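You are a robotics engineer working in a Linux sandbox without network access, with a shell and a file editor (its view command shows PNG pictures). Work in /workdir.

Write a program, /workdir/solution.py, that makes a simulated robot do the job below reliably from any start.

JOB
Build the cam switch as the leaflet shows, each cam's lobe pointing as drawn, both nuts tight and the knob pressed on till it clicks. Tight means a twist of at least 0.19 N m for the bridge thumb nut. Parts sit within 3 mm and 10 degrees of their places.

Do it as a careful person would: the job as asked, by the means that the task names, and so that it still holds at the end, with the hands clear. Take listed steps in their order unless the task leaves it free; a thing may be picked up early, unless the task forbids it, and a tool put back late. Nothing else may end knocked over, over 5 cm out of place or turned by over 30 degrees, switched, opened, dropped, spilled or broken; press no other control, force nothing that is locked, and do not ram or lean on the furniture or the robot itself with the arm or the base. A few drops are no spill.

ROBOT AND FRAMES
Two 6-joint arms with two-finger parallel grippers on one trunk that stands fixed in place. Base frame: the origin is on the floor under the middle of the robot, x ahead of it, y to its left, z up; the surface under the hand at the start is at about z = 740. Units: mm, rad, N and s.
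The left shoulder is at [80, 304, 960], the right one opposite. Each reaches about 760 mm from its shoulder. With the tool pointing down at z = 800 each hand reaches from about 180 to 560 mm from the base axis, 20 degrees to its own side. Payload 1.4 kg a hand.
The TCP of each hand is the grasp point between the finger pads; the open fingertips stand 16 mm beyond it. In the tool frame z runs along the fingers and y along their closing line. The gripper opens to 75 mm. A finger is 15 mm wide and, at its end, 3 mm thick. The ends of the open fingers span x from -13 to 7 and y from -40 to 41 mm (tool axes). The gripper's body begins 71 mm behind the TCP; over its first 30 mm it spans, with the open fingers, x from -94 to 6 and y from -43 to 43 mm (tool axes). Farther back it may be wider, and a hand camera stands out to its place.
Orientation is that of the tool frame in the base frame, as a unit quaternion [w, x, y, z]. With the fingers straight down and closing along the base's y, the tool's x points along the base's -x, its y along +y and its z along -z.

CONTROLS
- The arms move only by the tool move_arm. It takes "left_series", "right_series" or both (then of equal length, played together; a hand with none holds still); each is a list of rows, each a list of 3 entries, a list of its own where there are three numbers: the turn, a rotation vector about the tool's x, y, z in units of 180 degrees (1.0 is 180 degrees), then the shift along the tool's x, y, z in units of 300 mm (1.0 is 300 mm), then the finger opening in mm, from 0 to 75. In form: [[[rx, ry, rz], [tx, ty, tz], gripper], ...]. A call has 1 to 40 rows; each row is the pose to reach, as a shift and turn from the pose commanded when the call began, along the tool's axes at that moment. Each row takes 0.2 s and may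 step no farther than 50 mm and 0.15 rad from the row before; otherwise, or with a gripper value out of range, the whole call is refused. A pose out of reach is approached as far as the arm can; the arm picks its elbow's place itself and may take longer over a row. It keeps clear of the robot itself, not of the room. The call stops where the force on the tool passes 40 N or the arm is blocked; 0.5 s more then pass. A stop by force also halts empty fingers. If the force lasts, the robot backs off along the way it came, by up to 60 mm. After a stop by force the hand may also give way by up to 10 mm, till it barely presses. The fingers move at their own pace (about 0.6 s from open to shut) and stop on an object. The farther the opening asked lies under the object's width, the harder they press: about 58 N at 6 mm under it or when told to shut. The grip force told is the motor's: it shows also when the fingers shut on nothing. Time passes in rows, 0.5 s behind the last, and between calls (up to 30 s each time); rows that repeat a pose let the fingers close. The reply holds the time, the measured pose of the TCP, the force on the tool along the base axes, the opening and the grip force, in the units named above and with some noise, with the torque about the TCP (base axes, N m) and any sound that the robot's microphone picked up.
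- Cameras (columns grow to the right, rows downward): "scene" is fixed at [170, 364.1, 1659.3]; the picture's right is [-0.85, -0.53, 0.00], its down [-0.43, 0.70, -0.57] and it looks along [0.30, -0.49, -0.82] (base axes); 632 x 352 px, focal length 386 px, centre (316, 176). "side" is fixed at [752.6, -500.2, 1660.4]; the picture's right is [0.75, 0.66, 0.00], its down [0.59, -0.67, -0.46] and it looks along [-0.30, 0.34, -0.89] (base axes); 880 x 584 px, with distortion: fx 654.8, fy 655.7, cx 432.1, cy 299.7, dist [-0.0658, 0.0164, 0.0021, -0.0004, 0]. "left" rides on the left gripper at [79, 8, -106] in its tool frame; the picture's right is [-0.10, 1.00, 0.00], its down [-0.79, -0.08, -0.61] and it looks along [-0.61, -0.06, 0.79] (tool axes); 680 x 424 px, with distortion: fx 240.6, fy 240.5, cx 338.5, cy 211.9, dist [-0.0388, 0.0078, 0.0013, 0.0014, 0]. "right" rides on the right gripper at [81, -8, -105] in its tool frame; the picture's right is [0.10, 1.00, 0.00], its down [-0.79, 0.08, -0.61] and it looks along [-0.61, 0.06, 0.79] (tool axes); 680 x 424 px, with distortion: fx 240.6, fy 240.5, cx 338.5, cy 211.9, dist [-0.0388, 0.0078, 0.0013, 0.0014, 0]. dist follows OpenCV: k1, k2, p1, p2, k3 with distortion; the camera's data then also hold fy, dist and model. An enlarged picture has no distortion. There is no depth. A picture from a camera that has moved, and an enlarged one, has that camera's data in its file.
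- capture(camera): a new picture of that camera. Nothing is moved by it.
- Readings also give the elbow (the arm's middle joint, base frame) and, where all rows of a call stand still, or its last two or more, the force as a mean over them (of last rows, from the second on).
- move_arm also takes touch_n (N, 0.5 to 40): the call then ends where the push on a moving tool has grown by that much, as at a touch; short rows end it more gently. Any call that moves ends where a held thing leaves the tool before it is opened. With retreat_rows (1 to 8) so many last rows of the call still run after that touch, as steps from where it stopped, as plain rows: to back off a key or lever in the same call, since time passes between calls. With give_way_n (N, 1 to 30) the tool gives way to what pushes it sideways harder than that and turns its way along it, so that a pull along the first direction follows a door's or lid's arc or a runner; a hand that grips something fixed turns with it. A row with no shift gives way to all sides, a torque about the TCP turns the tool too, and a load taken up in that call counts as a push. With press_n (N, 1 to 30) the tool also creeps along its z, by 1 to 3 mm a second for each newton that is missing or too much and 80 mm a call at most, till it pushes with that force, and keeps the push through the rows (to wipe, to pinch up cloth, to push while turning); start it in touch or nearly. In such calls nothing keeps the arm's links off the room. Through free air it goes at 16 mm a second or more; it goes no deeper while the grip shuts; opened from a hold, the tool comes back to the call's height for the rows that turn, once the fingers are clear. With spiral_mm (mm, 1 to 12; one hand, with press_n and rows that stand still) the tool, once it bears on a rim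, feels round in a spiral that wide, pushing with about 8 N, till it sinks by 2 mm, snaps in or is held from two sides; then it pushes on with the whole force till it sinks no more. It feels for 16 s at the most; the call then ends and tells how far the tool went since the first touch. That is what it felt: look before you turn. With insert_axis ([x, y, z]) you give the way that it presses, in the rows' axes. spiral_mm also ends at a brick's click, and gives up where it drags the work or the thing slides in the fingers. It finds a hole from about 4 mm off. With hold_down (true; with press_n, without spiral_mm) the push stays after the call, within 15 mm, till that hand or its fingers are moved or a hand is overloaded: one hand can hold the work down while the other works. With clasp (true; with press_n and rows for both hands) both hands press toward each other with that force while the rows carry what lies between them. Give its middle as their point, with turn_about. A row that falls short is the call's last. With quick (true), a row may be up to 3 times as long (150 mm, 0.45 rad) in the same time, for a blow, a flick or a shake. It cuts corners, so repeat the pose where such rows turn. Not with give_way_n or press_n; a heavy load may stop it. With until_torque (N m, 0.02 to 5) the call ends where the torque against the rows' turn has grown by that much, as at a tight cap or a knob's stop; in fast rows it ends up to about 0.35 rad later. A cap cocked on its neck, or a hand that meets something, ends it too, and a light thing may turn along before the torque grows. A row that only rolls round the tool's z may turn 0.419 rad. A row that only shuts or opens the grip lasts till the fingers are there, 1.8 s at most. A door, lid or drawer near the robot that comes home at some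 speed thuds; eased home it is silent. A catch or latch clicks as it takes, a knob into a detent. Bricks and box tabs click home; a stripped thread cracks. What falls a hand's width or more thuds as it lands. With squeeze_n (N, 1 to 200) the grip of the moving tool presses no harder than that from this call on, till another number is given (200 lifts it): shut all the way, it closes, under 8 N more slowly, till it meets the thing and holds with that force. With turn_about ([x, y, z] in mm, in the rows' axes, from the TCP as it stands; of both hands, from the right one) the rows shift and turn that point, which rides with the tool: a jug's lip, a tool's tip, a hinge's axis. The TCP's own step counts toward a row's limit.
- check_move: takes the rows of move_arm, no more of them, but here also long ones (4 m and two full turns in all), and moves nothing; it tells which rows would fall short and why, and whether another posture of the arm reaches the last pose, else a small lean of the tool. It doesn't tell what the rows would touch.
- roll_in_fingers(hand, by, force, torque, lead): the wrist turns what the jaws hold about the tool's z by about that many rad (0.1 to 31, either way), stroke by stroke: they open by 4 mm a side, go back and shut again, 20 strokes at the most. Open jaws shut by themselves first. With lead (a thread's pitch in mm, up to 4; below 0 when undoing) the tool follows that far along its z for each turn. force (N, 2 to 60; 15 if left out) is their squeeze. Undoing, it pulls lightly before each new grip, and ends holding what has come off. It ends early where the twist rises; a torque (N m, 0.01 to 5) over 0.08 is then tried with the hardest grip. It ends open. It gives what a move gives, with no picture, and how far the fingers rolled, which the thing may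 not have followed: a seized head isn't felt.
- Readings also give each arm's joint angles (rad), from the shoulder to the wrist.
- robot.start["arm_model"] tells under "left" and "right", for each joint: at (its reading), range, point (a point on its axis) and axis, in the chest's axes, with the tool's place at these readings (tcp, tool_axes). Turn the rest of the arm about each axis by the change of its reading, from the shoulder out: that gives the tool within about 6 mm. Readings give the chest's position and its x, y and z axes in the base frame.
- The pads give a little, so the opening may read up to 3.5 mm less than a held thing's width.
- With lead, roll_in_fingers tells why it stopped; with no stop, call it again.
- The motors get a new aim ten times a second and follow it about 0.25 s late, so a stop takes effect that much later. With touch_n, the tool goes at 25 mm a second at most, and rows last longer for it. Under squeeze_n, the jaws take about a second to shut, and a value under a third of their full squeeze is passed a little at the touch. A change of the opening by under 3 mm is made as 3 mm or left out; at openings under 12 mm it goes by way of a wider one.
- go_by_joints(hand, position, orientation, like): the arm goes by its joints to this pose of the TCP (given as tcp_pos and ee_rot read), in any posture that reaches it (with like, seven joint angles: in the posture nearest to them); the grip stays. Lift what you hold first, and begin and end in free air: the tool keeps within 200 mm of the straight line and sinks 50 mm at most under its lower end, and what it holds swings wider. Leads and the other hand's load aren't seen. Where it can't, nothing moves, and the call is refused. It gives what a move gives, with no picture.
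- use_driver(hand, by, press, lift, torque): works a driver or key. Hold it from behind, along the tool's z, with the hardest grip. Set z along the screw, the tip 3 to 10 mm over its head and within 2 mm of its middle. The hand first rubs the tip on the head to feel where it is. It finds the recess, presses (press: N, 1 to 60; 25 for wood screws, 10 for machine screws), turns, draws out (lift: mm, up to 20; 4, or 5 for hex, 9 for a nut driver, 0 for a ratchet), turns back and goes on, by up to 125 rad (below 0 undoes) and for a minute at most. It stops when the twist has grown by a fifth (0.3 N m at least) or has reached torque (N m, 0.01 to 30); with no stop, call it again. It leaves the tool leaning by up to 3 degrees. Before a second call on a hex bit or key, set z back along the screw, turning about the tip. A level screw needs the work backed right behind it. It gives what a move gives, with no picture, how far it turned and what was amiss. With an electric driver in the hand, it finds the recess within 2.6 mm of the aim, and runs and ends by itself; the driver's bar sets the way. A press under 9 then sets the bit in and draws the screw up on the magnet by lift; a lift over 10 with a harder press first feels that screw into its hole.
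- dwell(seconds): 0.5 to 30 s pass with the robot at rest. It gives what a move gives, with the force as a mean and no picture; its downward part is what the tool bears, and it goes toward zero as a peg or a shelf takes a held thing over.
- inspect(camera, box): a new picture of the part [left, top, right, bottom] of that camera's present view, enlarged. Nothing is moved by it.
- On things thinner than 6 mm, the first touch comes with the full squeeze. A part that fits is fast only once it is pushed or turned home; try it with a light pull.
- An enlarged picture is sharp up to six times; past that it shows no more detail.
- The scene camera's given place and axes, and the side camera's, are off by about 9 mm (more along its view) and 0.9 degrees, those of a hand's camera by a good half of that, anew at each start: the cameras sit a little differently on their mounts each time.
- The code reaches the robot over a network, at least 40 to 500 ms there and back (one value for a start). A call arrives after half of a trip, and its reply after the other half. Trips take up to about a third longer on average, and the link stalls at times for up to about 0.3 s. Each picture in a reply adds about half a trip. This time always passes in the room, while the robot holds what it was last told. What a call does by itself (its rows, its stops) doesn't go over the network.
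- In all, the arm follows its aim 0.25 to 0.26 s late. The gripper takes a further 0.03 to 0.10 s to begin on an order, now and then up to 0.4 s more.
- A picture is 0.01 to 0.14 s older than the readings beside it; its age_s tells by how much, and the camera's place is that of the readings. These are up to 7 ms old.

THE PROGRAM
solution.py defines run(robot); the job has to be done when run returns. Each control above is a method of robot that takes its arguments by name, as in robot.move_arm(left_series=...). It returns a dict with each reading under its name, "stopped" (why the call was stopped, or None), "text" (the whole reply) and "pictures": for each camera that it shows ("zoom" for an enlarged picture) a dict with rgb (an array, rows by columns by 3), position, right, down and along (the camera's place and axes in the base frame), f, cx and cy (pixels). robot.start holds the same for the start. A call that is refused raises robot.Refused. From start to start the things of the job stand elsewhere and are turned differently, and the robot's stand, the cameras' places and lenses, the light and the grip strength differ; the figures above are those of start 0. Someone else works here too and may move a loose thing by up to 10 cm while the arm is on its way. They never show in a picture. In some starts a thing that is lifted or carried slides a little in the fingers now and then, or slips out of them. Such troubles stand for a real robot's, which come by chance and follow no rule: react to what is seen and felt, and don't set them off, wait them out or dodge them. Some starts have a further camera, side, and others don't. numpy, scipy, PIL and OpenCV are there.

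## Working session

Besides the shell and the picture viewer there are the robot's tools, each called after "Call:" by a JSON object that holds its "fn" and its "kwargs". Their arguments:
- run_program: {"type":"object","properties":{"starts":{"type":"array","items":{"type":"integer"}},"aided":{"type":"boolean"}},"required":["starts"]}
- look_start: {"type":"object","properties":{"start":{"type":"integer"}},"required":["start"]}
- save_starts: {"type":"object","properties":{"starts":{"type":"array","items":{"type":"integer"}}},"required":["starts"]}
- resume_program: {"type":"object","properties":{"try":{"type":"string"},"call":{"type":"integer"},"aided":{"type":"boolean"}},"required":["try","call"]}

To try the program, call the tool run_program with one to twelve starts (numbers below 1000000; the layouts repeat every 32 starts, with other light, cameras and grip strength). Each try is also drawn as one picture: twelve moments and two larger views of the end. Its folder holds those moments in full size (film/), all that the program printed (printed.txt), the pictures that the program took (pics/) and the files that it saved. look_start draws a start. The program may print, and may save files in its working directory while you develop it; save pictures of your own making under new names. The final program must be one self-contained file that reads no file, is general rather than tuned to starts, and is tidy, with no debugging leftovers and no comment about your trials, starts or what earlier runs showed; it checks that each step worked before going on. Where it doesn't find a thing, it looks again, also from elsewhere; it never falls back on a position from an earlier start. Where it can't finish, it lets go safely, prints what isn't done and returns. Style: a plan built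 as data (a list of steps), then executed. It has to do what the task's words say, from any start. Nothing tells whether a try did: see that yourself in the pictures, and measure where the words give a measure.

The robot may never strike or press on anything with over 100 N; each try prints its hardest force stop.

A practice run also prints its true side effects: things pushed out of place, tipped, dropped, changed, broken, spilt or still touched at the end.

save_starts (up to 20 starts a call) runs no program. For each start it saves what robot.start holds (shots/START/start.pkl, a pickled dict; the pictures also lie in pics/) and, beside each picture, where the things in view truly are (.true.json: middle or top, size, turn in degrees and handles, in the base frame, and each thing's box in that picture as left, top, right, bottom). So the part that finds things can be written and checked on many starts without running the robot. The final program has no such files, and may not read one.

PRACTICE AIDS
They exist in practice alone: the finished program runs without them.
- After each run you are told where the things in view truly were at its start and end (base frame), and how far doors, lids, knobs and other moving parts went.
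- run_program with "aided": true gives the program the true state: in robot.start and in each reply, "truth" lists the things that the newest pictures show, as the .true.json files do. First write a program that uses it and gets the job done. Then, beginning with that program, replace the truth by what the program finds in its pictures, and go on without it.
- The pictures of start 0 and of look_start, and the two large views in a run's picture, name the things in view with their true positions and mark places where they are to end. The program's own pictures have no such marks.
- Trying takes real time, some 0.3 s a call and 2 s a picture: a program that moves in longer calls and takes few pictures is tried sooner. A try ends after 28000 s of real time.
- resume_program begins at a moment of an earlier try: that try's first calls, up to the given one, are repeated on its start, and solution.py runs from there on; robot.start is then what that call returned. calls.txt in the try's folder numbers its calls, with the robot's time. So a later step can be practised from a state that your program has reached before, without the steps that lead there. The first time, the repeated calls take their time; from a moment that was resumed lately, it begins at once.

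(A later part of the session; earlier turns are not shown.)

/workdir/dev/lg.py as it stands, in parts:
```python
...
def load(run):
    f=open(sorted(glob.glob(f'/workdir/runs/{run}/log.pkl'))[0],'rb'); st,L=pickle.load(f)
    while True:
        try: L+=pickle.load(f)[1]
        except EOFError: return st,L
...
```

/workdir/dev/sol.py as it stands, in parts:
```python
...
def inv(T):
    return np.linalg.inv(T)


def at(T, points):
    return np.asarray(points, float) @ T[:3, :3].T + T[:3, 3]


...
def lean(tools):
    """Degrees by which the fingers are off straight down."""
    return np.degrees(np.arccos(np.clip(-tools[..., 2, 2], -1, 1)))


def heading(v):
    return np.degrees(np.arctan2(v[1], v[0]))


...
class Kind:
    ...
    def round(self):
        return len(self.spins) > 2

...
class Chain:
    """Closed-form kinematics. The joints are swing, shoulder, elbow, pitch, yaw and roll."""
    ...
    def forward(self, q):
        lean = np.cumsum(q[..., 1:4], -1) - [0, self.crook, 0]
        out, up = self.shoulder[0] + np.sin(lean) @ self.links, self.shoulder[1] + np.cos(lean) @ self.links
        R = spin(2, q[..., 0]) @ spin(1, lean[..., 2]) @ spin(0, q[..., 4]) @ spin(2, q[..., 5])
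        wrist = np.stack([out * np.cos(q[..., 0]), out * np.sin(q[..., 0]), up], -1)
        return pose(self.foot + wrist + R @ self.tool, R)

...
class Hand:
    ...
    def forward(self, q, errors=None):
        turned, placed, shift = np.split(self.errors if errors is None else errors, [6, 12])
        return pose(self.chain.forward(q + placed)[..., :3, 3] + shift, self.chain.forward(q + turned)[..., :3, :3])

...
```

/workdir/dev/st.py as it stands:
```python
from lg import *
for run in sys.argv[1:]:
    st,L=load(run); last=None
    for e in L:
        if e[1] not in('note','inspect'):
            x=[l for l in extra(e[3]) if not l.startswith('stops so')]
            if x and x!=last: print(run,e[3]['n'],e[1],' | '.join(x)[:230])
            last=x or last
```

```bash
cd /workdir; cat src/80_build.py src/90_plan.py
```

```text
# ---------------------------------------------------------------- building

TRIES = 20  # moves for each step: rests on the table, checks and repairs included
LOOKOUTS = [(290, 22, 520), (215, 0, 320)]  # the camera's x, the tool's tilt and the x of what it overlooks
PIVOTS = about(PAD, np.array([ry(a) @ rz(b) for a in range(-40, 41, 10) for b in range(-24, 25, 12)]))
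PITCH = 1.0
TIGHT, ENOUGH = 0.36, 0.28  # N m: the twist aimed at, and that which will do where something gives


class Builder:
    def __init__(self, robot):
        self.robot = robot
        self.hands = [Hand(robot, side) for side in ("left", "right")]
        self.number = 0  # of the step in hand
        self.route = None
        self.base_lost = False
        self.rest = None  # the pose in which the part was set down
        self.last_seen = None  # the y at which it was last seen or held
        self.placer = None  # the hand that has brought it to its posts
        self.last_hold = None  # that hand's grip, its opening and the height that it can reach down to

    @property
    def step(self):
        return PLAN[self.number]

    @property
    def kind(self):
        return self.step.kind

    @property
    def holder(self):
        return next((hand for hand in self.hands if hand.grip is not None), None)

    def build(self):
        try:
            calibrate(self.hands)
            while self.number < len(PLAN):
                self.do_step()
                self.number += 1
        except (Trouble, self.robot.Refused) as trouble:
            print(f"Stopped: {trouble}. Not done:", ", ".join(step.kind.name for step in PLAN[self.number:]))
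        for _ in range(3):
            if self.attempt(self.withdraw):
                break

    def do_step(self):
        self.route = Route(self.hands, self.number)
        self.rest = self.last_seen = self.placer = None
        if not any(self.attempt(self.advance) for _ in range(TRIES)):
            raise Trouble(f"the {self.kind.name} could not be fitted")

    def attempt(self, action):
        try:
            for hand in self.hands:
                if hand.grip is not None and (hand.width < 8 or hand.opening > 0):
                    hand.grip, self.last_seen = None, hand.tool[1, 3]
                if hand.grip is None and hand.opening == 0:
                    hand.set_opening(hand.width + 12)
            return action()
        except (Trouble, self.robot.Refused) as trouble:
            trace('TROUBLE', trouble)
            print(f"Trying again: {trouble}.")
            return False

    def advance(self):
        """Does what the state of things asks for next. Says whether the step is done."""
        if self.base_lost:
            self.find_base_again()
        if self.placer and not self.holder:
            height = self.find_on_posts(self.placer)
            if height is not None:
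                return self.step.finish(self, height)
            self.placer = None
        hand = self.holder or self.fetch()
        cost, spun, drop = self.route.seating(hand)
        detour, tool, rest = self.route.resting(hand)
        trace('route', self.number, hand.side, cost, drop, detour)
        if cost > detour or not hand.grip_seen:
            self.set_down(hand, tool, rest)
        else:
            hand.grip = spun @ hand.grip
            self.thread(hand, drop)
            self.slide(hand, drop)
        return False

    def withdraw(self):
        if self.holder:
            self.set_down(self.holder, *self.route.resting(self.holder)[1:])
        for hand in self.hands:
            hand.park()
        return True

    def use(self, hand):
        """Gets the other arm out of the way."""
        for other in self.hands:
            if other is not hand:
                other.park()
        return hand

    # ---- seeing

    def screens(self, hand):
        return [hand.fingers(), (assembly(self.number), hand.base)]

    def sightings(self):
        """Yields (hand, pose, surroundings) for parts of the step's kind, looking from more and more places."""
        kind, (left, right) = self.kind, self.hands
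        rest, self.rest = self.rest, None
        if rest is not None:
            yield None, rest, bare_table
        side = 1 if kind in (BARRIER, SWITCH, NUT) else -1
        ys = [left.base[1, 3] + side * aside for aside in (255, 0, -255, 450, -450)]
        for y, (x, tilt, middle) in product(ys if self.last_seen is None else [self.last_seen] + ys, LOOKOUTS):
            hand, R = left if y > 0 else right, pointing(0, tilt)
            stands = pose([x, y, 1070] - R @ hand.mount[:3, 3] - np.outer(np.arange(0, 120, 20), UP), R)
            stands = stands[hand.slack(stands) > 0.03]
            if not len(stands):
                continue
            self.use(hand).travel(stands[0], 75)
            survey = Survey(hand.look(level(rect(340, 520, (middle, y)), TABLE)), self.screens(hand), y)
            for place in survey.spots(kind)[:6]:
                view = hand.look(span(place, kind.radius + 12))
                T, score = recognise(kind, view, place, 6 + kind.radius / 2, self.screens(hand))
                trace('spot', kind.name, place, score, score > 0 and has_colour(kind, view, T, survey.table_tone))
                if score > GOOD_FIT and has_colour(kind, view, T, survey.table_tone):
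                    yield hand, T, survey.surroundings(kind, T)

    def spot_again(self, hand, T, radius):
        """Measures a loose part from near by."""
        kind, middle = self.kind, at(T, self.kind.middle)
        view = hand.look(span(middle, 0.8 * kind.radius + radius))
        found, score = track(kind.shape, [view], T, radius, self.screens(hand), rz([0, -8, 8]))
        if score < 0.6:
            found, score = max([(found, score), recognise(kind, view, middle, radius, self.screens(hand))], key=score_of)
        trace('again', score, at(found, kind.middle) - middle, np.degrees(turn_of(found @ inv(T))))
        if score < GOOD_FIT:
            raise Trouble(f"the {kind.name} is no longer where it was seen")
        return kind.like(found, T)

    def see_grip(self, hand, view=None):
        """Measures how the part sits in the fingers."""
        kind, hand.grip_seen = self.kind, False
        if hand.width < 8:
            raise Trouble(f"the {kind.name} has slipped out")
        view = view or hand.look(at(hand.tool @ inv(hand.grip), kind.middle + 1.5 * (kind.shape.corners - kind.middle)))
        guess, screens = hand.tool @ inv(hand.grip), self.screens(hand)
        fits = [kind.fit(view, guess, (6, 3, 3), screens)]
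        if fits[0][1] < 0.7:
            guesses = [T for T in hand.tool @ PIVOTS @ inv(hand.grip) if kind.facing(view, T) > 0.25]
            fits += [kind.fit(view, T, (12, 6, 3, 3), screens) for T in search(kind.shape, guesses, view, view.f / 12, 3, screens)[:5]]
        T, score = max(fits, key=lambda found: found[1] + 0.03 * (found is fits[0])
                       - 0.002 * degrees_of(inv(guess) @ kind.like(found[0], guess)))
        trace(' grip', score, hand.width, (inv(guess) @ T)[:3, 3], np.degrees(turn_of(inv(guess) @ T)))
        if score < 0.45:
            raise Trouble(f"the {kind.name} cannot be made out in the hand")
        hand.grip, hand.grip_seen = inv(kind.like(T, guess)) @ hand.tool, True

    def see_base(self, hand):
        """Measures the base, and the part in the hand over it. Gives a close picture of the posts and the part."""
        step, shape = self.step, self.kind.shape
        part = hand.base @ step.seat if hand.grip is None else hand.tool @ inv(hand.grip)
        tips = at(hand.base, span(np.r_[step.seat[:2, 3], step.tip - 8], 20))
        views = [hand.look(at(hand.base, BASE_SPAN)), hand.look(np.vstack([tips, at(part, shape.corners)]))]
        screens = [hand.fingers(), (shape, part if hand.grip is None else hand.tool @ inv(hand.grip))]
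        T, score = track(assembly(self.number), views, levelled(hand.base), 15, screens)
        if score < 0.58:
            T, score = max([(T, score), track(assembly(self.number), views, levelled(hand.base), 30, screens,
                                              rz([0, -5, 5, -10, 10]))], key=score_of)
        trace(' base', score, at(T, step.seat[:3, 3]) - at(hand.base, step.seat[:3, 3]), np.degrees(turn_of(inv(hand.base) @ T)))
        if score < 0.53:
            self.base_lost = True
            raise Trouble("the base is not where it was")
        hand.base = T
        if hand.grip is not None:
            self.see_grip(hand, views[-1])
        return views[-1]

    def find_base_again(self):
        hand = self.use(self.holder or self.placer or self.hands[0])
        moved = levelled(find_base(hand, assembly(self.number))[1]) @ inv(levelled(hand.base))
        moved[2, 3] = 0
        for hand in self.hands:
            hand.base = moved @ hand.base
        self.route, self.base_lost = Route(self.hands, self.number), False

    def height_on_posts(self, hand):
        """How high over its seat the part is seen on its posts, or None."""
        step, view = self.step, self.see_base(hand)
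        guesses = [hand.base @ shifted(step.seat, UP * height) for height in np.arange(0, step.travel, 4)]
        guesses += search(step.kind.shape, guesses, view, view.f / 40, 3, self.screens(hand))[:2]
        fits = [fit([(step.kind.shape, view)], T, (9, 5, 3, 3), self.screens(hand), [0.7, 0.7, 4, 1, 1, 2]) for T in guesses]
        T, score = max(fits, key=score_of)
        *aside, height = (inv(hand.base @ step.seat) @ T)[:3, 3]
        trace('SEAT', self.number, score, np.r_[aside, height], np.degrees(turn_of(inv(hand.base @ step.seat) @ T)))
        return height if score > 0.52 and norm(aside) < 3.5 else None

    def find_on_posts(self, hand):
        """The same, looking from other sides if need be."""
        height, middle = self.height_on_posts(hand), at(hand.base @ self.step.seat, self.kind.middle)
        for yaw in (-40, 40, 0):
            stand = viewing(hand, middle, heading(middle - hand.chain.foot) + yaw, 15, 230)
            if height is None and hand.slack(stand) > 0.05:
                hand.travel(stand, 60)
                height = self.height_on_posts(hand)
        return height

    def held(self, hand):
        """The held part's pose relative to its seat, in the base's axes."""
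        M = inv(hand.base) @ hand.tool @ inv(hand.grip)
        return pose(M[:3, 3] - self.step.seat[:3, 3], M[:3, :3] @ self.step.seat[:3, :3].T)

    def over_seat(self, hand, height, grip=None):
        """The tool's pose with the part that high over its seat."""
        return hand.base @ shifted(self.step.seat, UP * height) @ (hand.grip if grip is None else grip)

    # ---- taking and setting down

    def fetch(self):
        """Finds a part and takes it; gives the hand that holds it."""
        for seer, T, surroundings in self.sightings():
            options = [(hand, *self.route.grasp(hand, T, surroundings)) for hand in self.hands]
            hand, cost, tool, opening = min(options, key=lambda option: option[1] + 0.2 * (option[0] is not seer))
            trace('fetch', self.kind.name, hand.side, np.array([o[1] for o in options]), T[:3, 3], lean(T @ pose(R=rx(180))), lean(tool), opening)
            if np.isfinite(cost):
                self.last_seen = T[1, 3]
                self.take(self.use(hand), T, surroundings, tool, opening)
                return hand
        raise Trouble(f"no {self.kind.name} is found within reach")

    def take(self, hand, T, surroundings, tool, opening):
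        hand.travel(shifted(tool, upward(tool) * 38), min(75, opening + 14))
        T = self.spot_again(hand, T, 22)
        cost, tool, opening = self.route.grasp(hand, T, surroundings, hand.tool)
        if not np.isfinite(cost):
            raise Trouble(f"there is no room to take the {self.kind.name}")
        way, grip = upward(tool), inv(T) @ tool
        hand.glide(shifted(tool, way * 30), hand.swung(tool, 7), opening=opening)
        for _ in range(3):
            T = self.spot_again(hand, T, 6)
            tools = T @ self.kind.spins @ grip
            tool = tools[np.argmax((tools[:, :3, :3] * hand.tool[:3, :3]).sum((1, 2)))]
            if hand.line_up(tool, PAD, 1.5):
                break
        for extra in (1, 2.5, 4):
            left = at(hand.tool, PAD)[2] - at(tool, PAD)[2]
            if left > 1:
                hand.sink(left + extra)
                trace('sunk', left, at(hand.tool, PAD) - at(tool, PAD))
        hand.shut()
        hand.grip = inv(T) @ hand.tool
        hand.grip[:3, 3] -= hand.grip[:3, 1] * (hand.grip[:3, 1] @ (hand.grip[:3, 3] - grip[:3, 3]))
        trace('closed', hand.width, hand.reply[hand.side + '_grasp_force'])
        if hand.width < 8:
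            hand.set_opening(opening)
        hand.glide(shifted(hand.tool, way * 40))
        if hand.opening > 0:
            raise Trouble(f"the fingers missed the {self.kind.name}")
        self.see_grip(hand)

    def let_go(self, hand, rise):
        hand.set_opening(min(75, hand.width + 12))
        hand.grip = None
        hand.glide(shifted(hand.tool, UP * rise))

    def set_down(self, hand, tool, rest):
        hand.travel(shifted(tool, UP * 12))
        hand.glide(shifted(tool, UP * -6), free=False)
        trace('down', hand.tool[:3, 3] - tool[:3, 3])
        self.rest, self.last_seen, self.placer = rest, tool[1, 3], None
        self.let_go(hand, 35)

    # ---- fitting

    def thread(self, hand, drop):
        """Gets the held part started on its posts."""
        step, planned = self.step, hand.grip
        hand.travel(hand.swung(self.over_seat(hand, step.travel), 2.5 * HOVER))
        self.placer, self.last_hold = hand, (hand.grip, hand.width + 12, drop)
        self.see_base(hand)
        for patience in range(20):
            if norm((inv(planned) @ hand.grip)[:3, 3]) > 5 or degrees_of(inv(planned) @ hand.grip) > 7:
                raise Trouble(f"the {self.kind.name} has slid in the fingers")
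            entry, point = self.over_seat(hand, step.travel - 0.5), inv(hand.grip)[:3, 3]
            steps, shifts = hand.steps_to(entry, point)
            gap, tilt = -shifts[1, 2], degrees_between((hand.forward(hand.q + steps) @ inv(entry))[:3, 2], UP)
            trace('gap', gap, self.held(hand)[:2, 3], np.degrees(turn_of(self.held(hand))), tilt)
            if not 3 < gap < HOVER + 6 or tilt > 3 or np.abs(steps[WRIST]).max() > np.radians(1.5):
                hand.glide(hand.swung(entry, 10 + max(0, 3 - gap) / 2), free=gap > 3)
            elif hand.line_up(entry, point, step.play * (1 + patience / 20), self.kind.reach):
                hand.sink(gap + 9)
                self.see_base(hand)
                held = self.held(hand)
                trace('entered', held[:3, 3] - UP * step.travel, np.degrees(turn_of(held)))
                if held[2, 3] < step.travel - 2.5 and norm(held[:2, 3]) < 3.5 and degrees_of(held) < 7:
                    return
                hand.glide(shifted(hand.tool, UP * HOVER))
            self.see_base(hand)
        raise Trouble(f"the {self.kind.name} does not go over its posts")

    def slide(self, hand, drop):
        """Guides the part down its posts as far as the hand can follow, centring it where it catches, and lets go."""
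        stalls = 0
        while stalls < 3 and (height := self.held(hand)[2, 3]) > drop + 2.5:
            hand.glide(self.over_seat(hand, max(height - 16, drop)), free=False)
            trace('slide', self.held(hand)[:3, 3], np.degrees(turn_of(self.held(hand))))
            if self.held(hand)[2, 3] > height - 1.5:
                stalls += 1
                hand.sink(-3)
                self.see_base(hand)
                hand.line_up(self.over_seat(hand, self.held(hand)[2, 3] - 2), inv(hand.grip)[:3, 3], 0.4, self.kind.reach)
                hand.sink(7 + 2 * stalls)
                trace('stall', self.held(hand)[:3, 3], np.degrees(turn_of(self.held(hand))))
        self.let_go(hand, self.step.travel + 2 * HOVER - self.held(hand)[2, 3])

    def straddle(self, hand, grip, opening, height):
        """Brings the open fingers round the part where it is on its posts."""
        self.placer = self.use(hand)
        hand.travel(self.over_seat(hand, self.step.travel + HOVER, grip), opening)
        self.see_base(hand)
        hand.glide(self.over_seat(hand, height, grip), free=False)

    def settle(self, height):
        """A sliding part is done once it is down; one that has caught is taken again and guided on."""
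        if height < 2:
            return True
        hand, (grip, opening, drop) = self.placer, self.last_hold
        self.straddle(hand, grip, opening, height)
        hand.shut()
        hand.grip = grip
        self.see_base(hand)
        self.slide(hand, min(drop, height - 3))
        return False

    def screw_home(self, height):
        """Runs the nut down with a light grip, stroke by stroke, and then tightens it."""
        hand, grips = best_stroke(self.hands, self.step)
        gain = PITCH * STROKE_STEP * (len(grips) - 1) / 360
        middle = len(grips) // 2
        self.straddle(hand, grips[middle], 38, height)
        hand.follow(self.over_seat(hand, height, grips[middle::-1]))
        for _ in range(int(1.5 * height / gain / 5) + 3):
            needed, low = int((max(height, 0) + 0.2) / gain) + 1, height
            for count in range(min(needed, 5)):
                stroke = self.over_seat(hand, max(0, height - count * gain), grips)
                hand.shut(20)
                hand.follow(stroke, free=False, push=4)
                trace('stroke', hand.width, hand.twist)
                hand.set_opening(38)
                hand.follow(stroke[::-1])
            tight = needed <= 5 and self.tighten(hand, self.over_seat(hand, 0, grips))
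            height = self.height_on_posts(hand)
            if height is None or tight:
                break
        hand.follow(self.over_seat(hand, low, grips[:middle + 1]))
        hand.glide(shifted(hand.tool, UP * 2 * HOVER))
        return tight and height is not None and height < 1.5

    def tighten(self, hand, stroke):
        """One stroke with the full grip, feeling the twist after each few degrees. Says whether it got tight."""
        hand.shut()
        twists = []
        for tool in stroke[1:]:
            hand.follow([tool], free=False, push=8)
            twists.append(hand.twist)
            tight = twists[-1] > TIGHT or len(twists) > 3 and min(twists[-4:]) > ENOUGH
            if tight:
                break
        trace('tighten', np.array(twists))
        hand.set_opening(38)
        hand.follow(stroke[len(twists)::-1])
        return tight

    def press_home(self, height):
        """Presses the knob harder and harder till it clicks."""
        hand, grips = best_stroke(self.hands, self.step)
        self.straddle(hand, grips[len(grips) // 2], 38, height)
        hand.shut()
        q, clicked = hand.q, False
        for force in range(10, 40, 4):
            going = hand.send([q + hand.pressing(q, force)] * 4)
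            clicked = bool(hand.reply.get("heard"))
            trace('press', force, hand.reply[hand.side + '_force'], hand.reply.get("heard"))
            if clicked or not going:
                break
        self.let_go(hand, 2 * HOVER)
        height = self.find_on_posts(hand)
        return height is not None and height < (1.0 if clicked else 0.5)


# ---------------------------------------------------------------- the plan

@dataclass(frozen=True, eq=False)
class Step:
    kind: Kind
    seat: np.ndarray  # the part's pose on the finished base
    tip: float  # the height of the posts that it goes over
    play: float  # how far off it may be when it meets them
    finish: object  # what is done once it is on them
    stop: float = 0.0  # how high over its seat it comes to rest by itself

    @property
    def travel(self):
        return self.tip - self.seat[2, 3]

    @property
    def most_drop(self):
        return min(self.travel - 6, 40)


def leaflet():
    """The steps as the leaflet shows them. The lobes' headings count from the base's x."""
    steps = []
    for row, (cam, lobe) in enumerate([(RED_CAM, 90), (YELLOW_CAM, -90), (BLUE_CAM, 0), (WHITE_CAM, -90)]):
        height = 12.2 + row * 15.2
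        steps += [Step(BARRIER, pose([*PIN_CENTRE, height]), PIN_TIP, 0.6, Builder.settle),
                  Step(SWITCH, pose([*PIN_CENTRE, height + 5.15]), PIN_TIP, 0.6, Builder.settle),
                  Step(cam, pose([*SHAFT, 13.2 + row * 15.3], rz(lobe)), SHAFT_TIP, 1.3, Builder.settle)]
    steps.append(Step(BRIDGE, pose([0, 0, SHOULDER]), STUD_TIP, 1.0, Builder.settle))
    steps += [Step(NUT, pose([*stud, SHOULDER + 7.7]), STUD_TIP, 0.9, Builder.screw_home, 6.0) for stud in STUDS]
    steps.append(Step(KNOB, pose([*SHAFT, SHOULDER + 8.15]), SHAFT_TIP, 0.7, Builder.press_home, 1.2))
    return steps


PLAN = leaflet()


def run(robot):
    Builder(robot).build()
```

```bash
cd /workdir; ls runs | tail -14; cat dev/t.sh; cat dev/f1.py; cat dev/lg.py; cat dev/rec.py; grep -n "TROUBLE\|route 12\|entered\|^.*SEAT" runs/031_start46/trace.txt | awk 'NR>20' | cut -c1-170 | head -90
```

```text
029_start41
030_start0
031_start42
031_start43
031_start44
031_start45
031_start46
031_start47
031_start48
031_start49
031_start50
031_start51
031_start52
031_start53
#!/bin/bash
# t.sh RUN FROM TO : trace lines for calls FROM..TO
awk -v a=$2 -v b=$3 '{n=substr($1,2)+0; if (n>=a && n<=b) print}' /workdir/runs/$1/trace.txt | grep -v "lineup" | sed 's/  */ /g; s/\[ /[/g; s/^\[\([0-9]*\) [0-9]*\]/\1/' | cut -c1-${4:-130}
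# sheet of pictures by call number: f1.py RUN n1 n2 ...
from lg import *
st,L=load(sys.argv[1]); ns=list(map(int,sys.argv[2:]))
P=[(e[3]['n'],e) for e in L if e[1] in('inspect','capture')]
ims=[];lab=[]
for n in ns:
    k,e=min(P,key=lambda p:abs(p[0]-n)); ims.append(np.ascontiguousarray(pic(e)['rgb'][::-1,::-1,::-1])); lab.append(k)
sheet(ims,3 if len(ims)>4 else 2,0.75 if len(ims)>4 else 1,labels=lab)
import pickle,cv2,numpy as np,glob,sys
sys.path.insert(0,'/workdir/dev')
from sol import *
np.set_printoptions(precision=2,suppress=True,linewidth=200)
def trace(*a): print(*[round(float(x),2) if isinstance(x,(float,np.floating)) else x for x in a])
import sol; sol.trace=trace
def load(run):
    f=open(sorted(glob.glob(f'/workdir/runs/{run}/log.pkl'))[0],'rb'); st,L=pickle.load(f)
    while True:
        try: L+=pickle.load(f)[1]
        except EOFError: return st,L
def pic(e):
    p=dict(list(e[3]['pictures'].values())[0]); p['rgb']=cv2.imdecode(p['rgb'],1); return p
def sheet(ims,cols,scale=1,out='/workdir/v/m.png',labels=None):
    ims=[cv2.resize(i,None,fx=scale,fy=scale,interpolation=cv2.INTER_AREA if scale<1 else cv2.INTER_CUBIC) for i in ims]
    w=max(i.shape[1] for i in ims);h=max(i.shape[0] for i in ims)
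    M=np.zeros((h*((len(ims)+cols-1)//cols),w*cols,3),np.uint8)
    for k,i in enumerate(ims):
        i=i.copy(); cv2.putText(i,str(labels[k] if labels else k),(3,14),0,0.5,(255,0,255),1)
        M[(k//cols)*h:(k//cols)*h+i.shape[0],(k%cols)*w:(k%cols)*w+i.shape[1]]=i
    cv2.imwrite(out,M)
def draw(view,items,r=12):
    im=np.ascontiguousarray(view.rgb[...,::-1])
    for k,it in enumerate(items):
        P,W,u,n=view.visible(*it)
        for p in u: cv2.circle(im,tuple(np.round(p*16).astype(int)),r,[(0,255,0),(255,0,255),(0,255,255)][k%3],-1,cv2.LINE_AA,4)
    return im
def extra(r): return [l for l in r.get('text','').split('\n') if not l.startswith(('clock','left_','right_','chest ')) and 'allow a turn' not in l]

# ======== dev only
import pickle, time, traceback
np.set_printoptions(precision=2,suppress=True,linewidth=220)
class Rec:
    def __init__(s,robot): s.r=robot; s.start=robot.start; s.Refused=robot.Refused; s.log=[]; s.tag=''; s.n=0; s.clock=0; s.saved=False
    def __getattr__(s,n):
        def f(**kw):
            r=getattr(s.r,n)(**kw); d=dict(r); s.n+=1; s.clock=r.get('clock',s.clock); d['n']=s.n
            d['pictures']={c:{k:(cv2.imencode('.jpg',v,[1,96,cv2.IMWRITE_JPEG_SAMPLING_FACTOR,cv2.IMWRITE_JPEG_SAMPLING_FACTOR_444])[1] if k=='rgb' else v) for k,v in p.items()} for c,p in r.get('pictures',{}).items()}
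            s.log.append((s.tag,n,kw,d)); return r
        return f
    def note(s,**kw): s.log.append((s.tag,'note',kw,{'n':s.n}))
    def save(s):
        with open('log.pkl','ab') as f: pickle.dump((None if s.saved else s.start,s.log),f)
        s.saved=True; s.log=[]
def run(robot):
    robot=Rec(robot); REC.append(robot); t=time.time()
    try: main(robot)
    except Exception: traceback.print_exc(file=__import__('sys').stdout)
    finally: robot.save(); print('real',round(time.time()-t),'cpu',round(time.process_time()),'MB',__import__('resource').getrusage(0).ru_maxrss//1024)
def trace(*a):
    with open('trace.txt','a') as f: print(f'[{REC[0].n if REC else 0} {REC[0].clock if REC else 0:.0f}]',*[round(float(x),2) if isinstance(x,(float,np.floating)) else x for x in a],file=f)
REC=[]
_send=Hand.send
def _logged(self,aims,openings=None,**o):
    q0=self.q; ok=_send(self,aims,openings,**o)
    if REC: REC[0].note(send=self.side,q0=q0,aims=np.array(aims),q1=self.q,ok=ok,tool=self.tool)
    return ok
Hand.send=_logged
_look=Hand.look
def _looked(self,points):
    v=_look(self,points)
    if REC: REC[0].note(look=self.side,cam=v.camera,tool=self.tool,width=self.width,base=self.base,grip=self.grip)
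    return v
Hand.look=_looked
394:[387 486] entered [-0.45 -0.39 -1.86] [ 0.85 -0.56 -0.25]
413:[403 498] entered [-0.3  -0.44 -1.92] [ 0.65 -0.52  0.2 ]
425:[412 504] entered [-0.39 -0.53 -1.68] [-0.16 -0.07  0.08]
437:[421 511] entered [ 0.95 -0.77 -8.33] [-1.91  0.18 -0.38]
441:[427 519] SEAT 6 0.85 [-0.46  0.35  0.44] [0.51 0.36 0.05]
446:[432 530] TROUBLE the switch is no longer where it was seen
482:[471 596] entered [-0.38 -0.5  -8.21] [-0.46 -0.01  0.21]
485:[476 602] SEAT 7 0.66 [-0.06  0.54  0.82] [ 0.85 -0.31  0.14]
529:[521 676] entered [-0.82 -1.15 -5.42] [-0.62  0.4   0.16]
541:[536 697] SEAT 8 0.74 [-0.59 -0.1   0.31] [-0.07 -0.74 -0.39]
588:[575 742] entered [ 0.9  -0.49 -3.75] [-1.1  -0.56 -0.42]
592:[581 750] SEAT 9 0.81 [-0.08  0.02  0.53] [0.35 0.33 1.29]
627:[611 786] entered [-0.51 -0.59 -6.56] [-0.67 -0.09  0.22]
630:[616 792] SEAT 10 0.7 [-0.91 -0.07  1.09] [0.15 0.1  0.03]
677:[664 868] entered [-0.95 -1.74 -8.21] [-0.55  0.53  0.17]
681:[670 876] SEAT 11 0.75 [-0.15 -0.39  0.06] [ 0.62  0.   -0.51]
691:[683 905] route 12 left 0.13 0.0 2.05
693:[686 909] TROUBLE the base is not where it was
695:[689 914] route 12 left 0.13 0.0 2.05
729:[714 947] entered [-0.6   0.88  4.96] [-0.86  0.67  0.04]
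757:[733 960] entered [2.24 2.06 4.99] [-5.94  0.75  0.16]
775:[748 973] entered [2.03 4.53 4.93] [-3.13 -0.   -0.17]
792:[763 985] TROUBLE the bridge does not go over its posts
793:[763 985] route 12 left 0.04 0.0 2.05
813:[778 996] entered [1.41 3.84 4.64] [-2.2   0.16 -0.1 ]
842:[801 1014] entered [1.05 2.24 4.41] [ 0.48 -0.7   0.  ]
849:[807 1020] entered [2.49 3.69 7.01] [0.12 1.1  0.16]
856:[813 1025] entered [ 2.13 -3.38  0.22] [ 1.12  0.04 -0.06]
879:[829 1036] entered [3.72 3.79 5.39] [-1.18  1.03  0.18]
889:[838 1045] entered [0.9  2.31 7.18] [ 0.58  1.15 -0.02]
901:[849 1054] TROUBLE the bridge does not go over its posts
902:[849 1054] route 12 left 0.02 0.0 2.05
920:[864 1066] entered [2.72 1.89 7.5 ] [-0.05  1.27 -0.31]
943:[880 1077] entered [1.57 3.74 5.01] [0.72 1.02 0.15]
950:[886 1083] entered [ 2.57 -0.73  2.66] [0.33 1.28 0.13]
960:[895 1091] entered [ 1.94 -0.6   2.32] [ 0.92  0.62 -0.47]
988:[915 1105] entered [ 2.62 -0.39  1.25] [0.26 0.34 0.17]
1008:[930 1116] entered [0.28 1.52 5.98] [0.55 1.01 0.  ]
1011:[933 1119] TROUBLE the bridge does not go over its posts
1012:[933 1119] route 12 left 0.1 0.0 2.05
1042:[956 1136] entered [1.81 0.17 2.92] [-0.34  1.22 -0.18]
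1057:[968 1146] entered [1.19 1.8  4.48] [0.08 0.14 0.19]
1075:[981 1155] entered [1.97 4.07 3.48] [-0.33  0.31 -0.25]
1095:[996 1166] entered [0.44 3.04 3.49] [ 1.76 -0.36 -0.35]
1116:[1011 1176] TROUBLE the bridge does not go over its posts
1117:[1011 1176] route 12 left 0.37 0.0 2.1
1119:[1014 1178] TROUBLE the base is not where it was
1121:[1017 1182] route 12 left 0.37 0.0 2.1
1123:[1020 1196] TROUBLE the base is not where it was
1125:[1023 1200] route 12 left 0.37 0.0 2.1
1127:[1026 1214] TROUBLE the base is not where it was
1129:[1029 1218] route 12 left 0.37 0.0 2.1
1131:[1032 1232] TROUBLE the base is not where it was
1133:[1035 1236] route 12 left 0.37 0.0 2.1
1135:[1038 1252] TROUBLE the base is not where it was
1137:[1041 1257] route 12 left 0.37 0.0 2.1
1139:[1044 1270] TROUBLE the base is not where it was
1141:[1047 1274] route 12 left 0.37 0.0 2.1
1143:[1050 1287] TROUBLE the base is not where it was
1145:[1053 1291] route 12 left 0.37 0.0 2.1
1147:[1056 1305] TROUBLE the base is not where it was
1149:[1059 1310] route 12 left 0.37 0.0 2.1
1151:[1062 1323] TROUBLE the base is not where it was
1153:[1065 1327] route 12 left 0.37 0.0 2.1
1155:[1068 1341] TROUBLE the base is not where it was
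1157:[1071 1346] route 12 left 0.37 0.0 2.1
1159:[1074 1359] TROUBLE the base is not where it was
1161:[1077 1363] route 12 left 0.37 0.0 2.1
1163:[1080 1377] TROUBLE the base is not where it was
1165:[1083 1381] route 12 left 0.37 0.0 2.1
1167:[1086 1394] TROUBLE the base is not where it was
1169:[1089 1398] route 12 left 0.37 0.0 2.1
1171:[1092 1414] TROUBLE the base is not where it was
1173:[1095 1419] route 12 left 0.37 0.0 2.1
1175:[1098 1433] TROUBLE the base is not where it was
```

```bash
cd /workdir; dev/t.sh 031_start46 670 735; cd dev; python3 f1.py 031_start46 682 685 686 711 712 714
```

```text
670 base 0.72 [0.03 -1. 0.03] [0.03 0.02 -0.12]
670 SEAT 11 0.75 [-0.15 -0.39 0.06] [0.62 0. -0.51]
670 === step 12 bridge
674 spot bridge [448.53 -33.3 753. ] 0.9 True
674 fetch bridge left [0.83 3.34] [446.25 -34.01 748.05] 1.01 23.84 45.7
677 again 0.9 [-1.36 -0.94 2.79] [0.47 -0.17 0.08]
679 again 0.9 [-0.64 -0.21 -0.39] [0.08 -0.16 -0.06]
680 sunk 8.48 [-0.39 -1.28 0.65]
681 closed 29.0 54.9
683 grip 0.77 29.0 [-0.05 0.14 -1.47] [0.23 -0.56 -0.02]
683 route 12 left 0.13 0.0 2.05
686 base 0.48 [0.66 0.99 0.21] [0.69 0.04 0.07]
686 TROUBLE the base is not where it was
689 find base left [492.82 160.81 743.96] -80.2 0.74
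689 route 12 left 0.13 0.0 2.05
692 base 0.61 [-6.62 0.7 5.3 ] [4.93 3.32 0.45]
692 grip 0.78 29.0 [0.01 -0.14 -0. ] [0.04 -0.03 0.05]
692 gap 24.26 [1.11 14.64] [-1.59 -5.05 -0.1 ] 7.38
695 base 0.8 [7.26 -3.28 -7.04] [-4.57 -1.45 -0.32]
695 grip 0.74 29.0 [-0.09 -0.01 0.05] [-0.02 0.12 -0.04]
695 gap 15.26 [-4.74 -7.05] [5.31 1.39 0.74] 6.0
698 base 0.82 [0.5 1.64 -2.55] [-0.05 -1.38 -0.57]
698 grip 0.7 29.0 [-0.02 -0.02 0.04] [0.11 -0.01 -0.01]
698 gap 10.44 [1.38 1.68] [1.2 0.89 0.55] 1.58
701 base 0.81 [0.01 -0.35 -1.77] [0.08 -0.79 -0.17]
701 grip 0.75 29.0 [-1.04 0.31 0.97] [0.47 0.66 -0.35]
701 gap 13.67 [0.7 2.69] [1.81 2.35 -0.25] 2.92
704 base 0.8 [-1.46 0.18 4.48] [0.64 1.76 0.35]
704 grip 0.77 29.0 [0.08 -0.09 -0.06] [-0.94 -0.08 0.06]
704 gap 8.82 [1.04 4.94] [0.29 0.25 -0.48] 1.6
707 base 0.81 [0.89 0.07 -2.36] [-0.32 -0.94 -0.17]
707 grip 0.76 29.0 [-0.03 0.02 0.07] [0.23 -0.01 0. ]
707 gap 11.22 [1.06 1.21] [0.15 1.21 0.36] 2.01
711 base 0.82 [-0.32 -1.19 -0.42] [0.05 0.02 -0.08]
711 grip 0.77 29.0 [-0.01 0.05 -0.01] [0.13 -0.02 0.05]
711 gap 11.43 [0.34 2.61] [0.56 1.38 0.12] 1.94
714 base 0.82 [0. 0.41 -0.17] [-0.34 0.3 0.14]
714 grip 0.77 29.0 [0.1 -0.21 -0.48] [-1.01 -0.76 -0.04]
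714 entered [-0.6 0.88 4.96] [-0.86 0.67 0.04]
717 base 0.82 [-1.32 0.71 2.75] [1. 0.41 0.15]
717 grip 0.77 29.0 [-0.02 0.03 0.07] [0.6 -0.06 -0.02]
717 gap 16.09 [-1.01 1.24] [-1.43 0.28 -0.14] 2.82
720 base 0.82 [1.52 -0.21 -2.05] [-0.86 -0.72 -0.24]
720 grip 0.78 29.0 [0.04 0.06 -0.03] [0.21 0.01 0.06]
720 gap 17.19 [1.3 2.35] [0.29 0.41 0.15] 1.87
724 base 0.8 [-1.02 -0.53 2.24] [0.38 0.9 0.16]
724 grip 0.74 29.0 [-0.02 -0.1 -0.02] [-0.37 0.02 -0.03]
724 gap 13.2 [1.07 4.78] [-0.04 -0.45 -0.02] 1.96
727 base 0.82 [0.82 -0.72 -1.74] [-0.53 -0.64 -0.2 ]
727 grip 0.75 29.0 [-0.04 0.13 0.12] [0.72 0. 0.03]
727 gap 15.09 [0.16 1.35] [0.64 0.31 0.11] 1.09
730 base 0.82 [-0.61 -0.07 -0.68] [0.35 -0.38 -0.09]
730 grip 0.75 29.0 [0.07 -0.13 -0.14] [-0.68 -0.08 -0.04]
730 gap 15.52 [1.44 2.75] [-0.17 0.5 0.14] 2.21
733 base 0.82 [-1.77 1.89 -1.74] [1.3 -0.65 0.1 ]
733 grip 0.72 29.0 [0.61 -0.37 -0.84] [-3.21 -1.07 -0. ]
733 entered [2.24 2.06 4.99] [-5.94 0.75 0.16]
```

View /workdir/v/m.png

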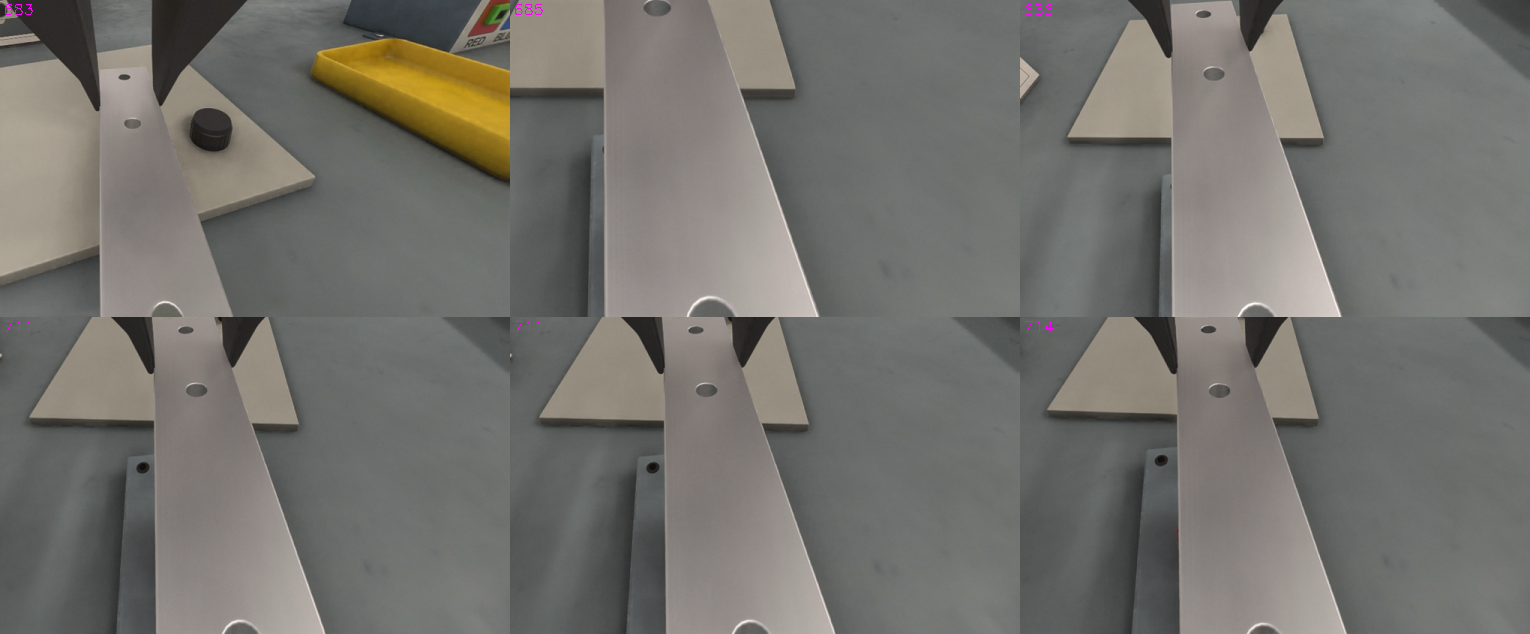

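```bash
cd /workdir; dev/t.sh 031_start53 118 150; cd dev; python3 st.py 031_start53 | cut -c1-200 | head -20; cat h7.py
```

```text
120 base 0.82 [0.6 -0.17 -0.03] [0.01 0.03 0.01]
120 SEAT 0 0.82 [-0.07 -0.02 -0.03] [-0.02 -0.31 -0.68]
120 === step 1 switch
124 spot switch [422.55 248.87 753. ] 0.34 True
125 spot switch [621.8 214.6 753. ] 0.77 True
125 fetch switch left [3.27 inf] [621.29 215.31 746.66] 0.13 29.88 43.7
127 again 0.82 [0.3 -3.33 -0.5 ] [0.55 -0.48 0.5 ]
129 again 0.78 [-0.41 -2.2 -0.43] [-0.26 -0.11 -0.47]
131 again 0.78 [0.31 0.91 0.05] [-0.01 0.05 0.15]
132 sunk 8.94 [-1.2 -0.09 -0.25]
133 closed 27.3 50.4
135 grip 0.68 27.3 [1.41 0.02 0.63] [-0.23 -0.17 -0.03]
135 route 1 left inf 0.0 3.17
137 TROUBLE the left arm was stopped on its way
137 route 1 left inf 0.0 3.17
141 down [3.2 -5.28 5.11]
143 fetch switch right [3.08 1.08] [345. -170. 740.] 0.0 30.0 43.7
146 again 0.79 [2.68 -7.74 1.16] [-0.41 -0.01 0.53]
148 again 0.78 [-0.26 0.22 0.24] [-0.02 -0.12 0.05]
149 sunk 8.09 [-2.5 -0.03 -0.62]
150 closed 27.3 51.2
031_start53 137 move_arm stopped in row 4 (left hand): the force on the tool passed its limit at 40 N (the readings are from after the stop); the commanded pose is now the measured one
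031_start53 798 move_arm stopped in row 6 (left hand): the held thing left the tool; the commanded pose is now the measured one
from lg import *
st,L=load(sys.argv[1]); a,b=map(int,sys.argv[2:4])
for e in L:
    if e[1]=='note' and 'send' in e[2] and a<=e[3]['n']<=b:
        d=e[2]; A=np.degrees(d['aims']-d['q0'])
        print(e[3]['n'],len(A),'first' if len(A)<3 else 'lead',A[0] if len(A)<3 else A[-2]-A[-1],'want',A[-1],'got',np.degrees(d['q1']-d['q0']))
    if e[1]=='note' and 'state' in e[2] and a<=e[3]['n']<=b: S=e[2]['state']
for h in S['hands']: print(h['side'],np.degrees(h['friction']),np.degrees(h['thresholds']))
print(np.degrees(d['q0']))
```

```bash
cd /workdir; for s in 42 43 47 48 51 52 53; do echo "== $s"; a=$(grep -n "step 12" runs/031_start$s/trace.txt | cut -d: -f1); b=$(grep -n "step 13" runs/031_start$s/trace.txt | cut -d: -f1); sed -n "${a},${b}p" runs/031_start$s/trace.txt | grep "entered\|TROUBLE\|SEAT\|route" | grep -v "no bridge" | sed 's/  */ /g' | cut -c1-110 | tail -12; done
```

```text
== 42
[504 717] route 12 right inf 0.0 2.38
[519 748] route 12 left 0.0 0.0 2.05
[531 761] entered [-0.6 -0.51 -9.1 ] [0.08 0.08 0.02]
[544 777] SEAT 12 0.89 [-0.52 -0.09 -0.18] [ 0.25 -0.17 0.01]
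== 43
[944 1630] TROUBLE the bridge cannot be made out in the hand
[944 1630] route 12 right inf 0.0 3.51
[961 1660] route 12 right inf 0.0 2.74
[975 1686] route 12 right 0.65 0.0 2.63
[1045 1763] TROUBLE the bridge does not go over its posts
[1045 1763] route 12 right 0.37 0.0 2.63
[1066 1786] entered [-0.55 0.07 2.76] [0.12 0.43 0.19]
[1084 1806] entered [ 0.27 -0.55 -13.26] [-1.04 2.06 0.05]
[1089 1813] SEAT 12 0.91 [ 0.57 -0.59 -0.09] [-0.78 -0.18 -0.13]
== 47
[646 972] entered [-2.55 -0.66 1.13] [1.5 0.24 0.33]
[658 985] entered [ 0.11 -0.41 -0.81] [ 0.85 1.68 -0.25]
[670 1000] TROUBLE the bridge does not go over its posts
[670 1000] route 12 right 0.48 0.0 2.46
[685 1016] entered [-5.12 -0.65 0.48] [ 1.01 -0.87 0.47]
[712 1045] entered [-5.48 2.34 2.5 ] [-2.21 -1.55 0.6 ]
[721 1056] entered [-1.74 0.33 -1.56] [-0.36 1.67 -0.04]
[736 1073] entered [-1.28 3.68 1.16] [-2.93 -0.5 0.33]
[745 1083] TROUBLE the bridge does not go over its posts
[745 1083] route 12 right 0.41 0.0 2.46
[757 1096] entered [ 0. 3.37 -8.71] [-3.69 0.48 0.31]
[762 1103] SEAT 12 0.9 [0.27 0.28 0.34] [ 1.76 -0.25 -0.41]
== 48
[560 938] route 12 right inf 0.0 2.05
[576 970] route 12 left 0.0 0.0 2.05
[585 984] entered [ 0.15 -0.42 -9.08] [0.12 0.41 0. ]
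[590 991] SEAT 12 0.85 [-0.42 -0.28 0.3 ] [ 0.02 0.3 -0.15]
== 51
[489 728] route 12 right 1.12 0.0 2.16
[530 768] entered [-0.1 -0.62 -7.81] [-0.27 -0.24 0.12]
[535 775] SEAT 12 0.85 [-0.45 1.05 2.83] [0.04 0.1 0.19]
[546 787] SEAT 12 0.88 [-0.38 0.13 -0.04] [-0.1 -0.26 0.57]
== 52
[536 811] TROUBLE the fingers missed the bridge
[549 833] route 12 right inf 0.0 2.63
[550 836] TROUBLE the right arm was stopped on its way
[566 860] route 12 right inf 0.0 2.23
[578 889] route 12 right 0.15 0.0 2.23
[587 903] entered [ 0.72 -0.49 -7.92] [-1.66 0.08 0. ]
[592 910] SEAT 12 0.85 [ 0.31 -0.4 0.02] [-0.26 -0.1 -0.06]
== 53
[760 1095] route 12 right inf 0.0 3.52
[772 1123] route 12 right 0.46 0.0 3.16
[781 1136] entered [ -0.3 -0.7 -10. ] [-0.71 -0.23 -0.06]
[786 1142] SEAT 12 0.9 [ 0.73 -0.22 0.23] [ 0.08 -0.16 -0.09]
```

```bash
cd /workdir/dev; cat > h11.py <<'E'
from lg import *
st,L=load(sys.argv[1]); a,b=map(int,sys.argv[2:4])
for e in L:
    if e[1]=='note' and 'look' in e[2] and e[3]['n']<=b: base=e[2]['base']; grip=e[2]['grip']
    if e[1]=='note' and 'send' in e[2] and a<=e[3]['n']<=b:
        d=e[2]; ch=Chain(st,d['send']); T=ch.forward(d['aims'])
        print(e[3]['n'],len(T),'end tool',d['tool'][:3,3],'lean',lean(d['tool']),'q0',np.degrees(d['q0']),'q1',np.degrees(d['q1']))
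        for t in T[::2]: print('   ',t[:3,3],at(inv(base),t[:3,3]),round(lean(t)),t[:3,0])
    if e[1]=='move_arm' and a<=e[3]['n']<=b: print(e[3]['n'],e[3]['left_force'],e[3]['right_force'],e[3]['left_tcp_pos'],e[3]['stopped'])
print(base[:3,3],heading(base[:,0]))
E
python3 h11.py 031_start53 136 138; python3 f1.py 031_start53 131 135 143
```

```text
136 [-1.5, 0.8, 0.6] [-0.4, 0.4, 0.3] [343.9, -165.9, 769.7] None
136 24 end tool [ 341.01 -168.44  770.7 ] lean 29.727653167787327 q0 [ -9.84  59.61  57.51  35.98  -6.96 -12.25] q1 [-58.43  57.11  70.09  25.19   0.94   0.75]
    [623.83 213.29 841.46] [-251.81    4.87   97.96] 30 [-0.86 -0.06 -0.5 ]
    [618.85 206.32 906.41] [-243.52    2.72  162.91] 30 [-0.86 -0.05 -0.5 ]
    [597.33 131.76 897.55] [-166.2     9.35  154.05] 29 [-0.86  0.11 -0.49]
    [567.38  62.51 898.52] [-90.82   6.2  155.02] 29 [-0.83  0.25 -0.49]
    [528.32  -2.03 899.46] [-16.57  -7.12 155.96] 29 [-0.78  0.39 -0.49]
    [480.85 -60.64 900.37] [ 55.17 -30.43 156.87] 29 [-0.7   0.52 -0.49]
    [ 425.81 -112.21  901.26] [123.03 -63.33 157.76] 29 [-0.6   0.63 -0.49]
    [ 364.21 -155.7   902.11] [ 185.71 -105.25  158.61] 29 [-0.48  0.73 -0.49]
    [ 337.85 -163.84  822.9 ] [ 202.76 -126.95   79.4 ] 26 [-0.45  0.78 -0.44]
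    [ 336.86 -162.22  764.88] [ 201.6  -128.45   21.38] 26 [-0.45  0.78 -0.44]
    [ 336.64 -161.85  751.79] [ 201.34 -128.79    8.29] 26 [-0.45  0.78 -0.44]
    [ 336.64 -161.85  751.79] [ 201.34 -128.79    8.29] 26 [-0.45  0.78 -0.44]
137 [1.7, -2.1, 0.4] [0.9, 0.0, 1.0] [344.8, -168.8, 762.4] stopped in row 4 (left hand): the force on the tool passed its limit at 40 N (the readings are from after the stop); the commanded pose is now the measured one
137 8 end tool [ 341.88 -171.31  763.38] lean 30.399483294690455 q0 [-58.43  57.11  70.09  25.19   0.94   0.75] q1 [-58.51  58.03  70.32  23.37   0.94   0.73]
    [ 343.91 -164.92  754.41] [ 201.6  -120.9    10.91] 27 [-0.46  0.76 -0.46]
    [ 346.53 -155.27  736.81] [ 191.65 -121.92   -6.69] 26 [-0.47  0.76 -0.44]
    [ 346.39 -155.18  733.66] [ 191.61 -122.08   -9.84] 26 [-0.48  0.76 -0.44]
    [ 346.39 -155.18  733.66] [ 191.61 -122.08   -9.84] 26 [-0.48  0.76 -0.44]
138 [-0.8, 2.3, -1.3] [-0.3, 0.0, 0.5] [344.5, -167.7, 877.4] None
138 10 end tool [ 341.84 -170.64  878.42] lean 29.08782769823769 q0 [-58.51  58.03  70.32  23.37   0.94   0.73] q1 [-58.46  51.2   55.72  46.12   1.04   0.86]
    [ 349.49 -176.45  797.57] [ 210.36 -111.56   54.07] 31 [-0.44  0.74 -0.51]
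    [ 348.06 -174.12  850.37] [ 208.7  -113.73  106.87] 31 [-0.44  0.74 -0.51]
    [ 346.76 -171.99  895.76] [ 207.18 -115.71  152.26] 31 [-0.44  0.74 -0.51]
    [ 346.46 -171.5   906.  ] [ 206.83 -116.17  162.5 ] 31 [-0.44  0.74 -0.51]
    [ 346.46 -171.5   906.  ] [ 206.83 -116.17  162.5 ] 31 [-0.44  0.74 -0.51]
[529.03 -20.05 743.5 ] -111.0027031245594
```

```bash
cd /workdir/dev; python3 f1.py 031_start53 124 135 146 148; ls ../runs/031_start53 | head; grep -i "base\|board\|tray" ../runs/031_start53/printed.txt | head
```

```text
calls.txt
film
film.png
log.pkl
pics
printed.txt
solution.py
trace.txt
Trying again: the base is not where it was.
```

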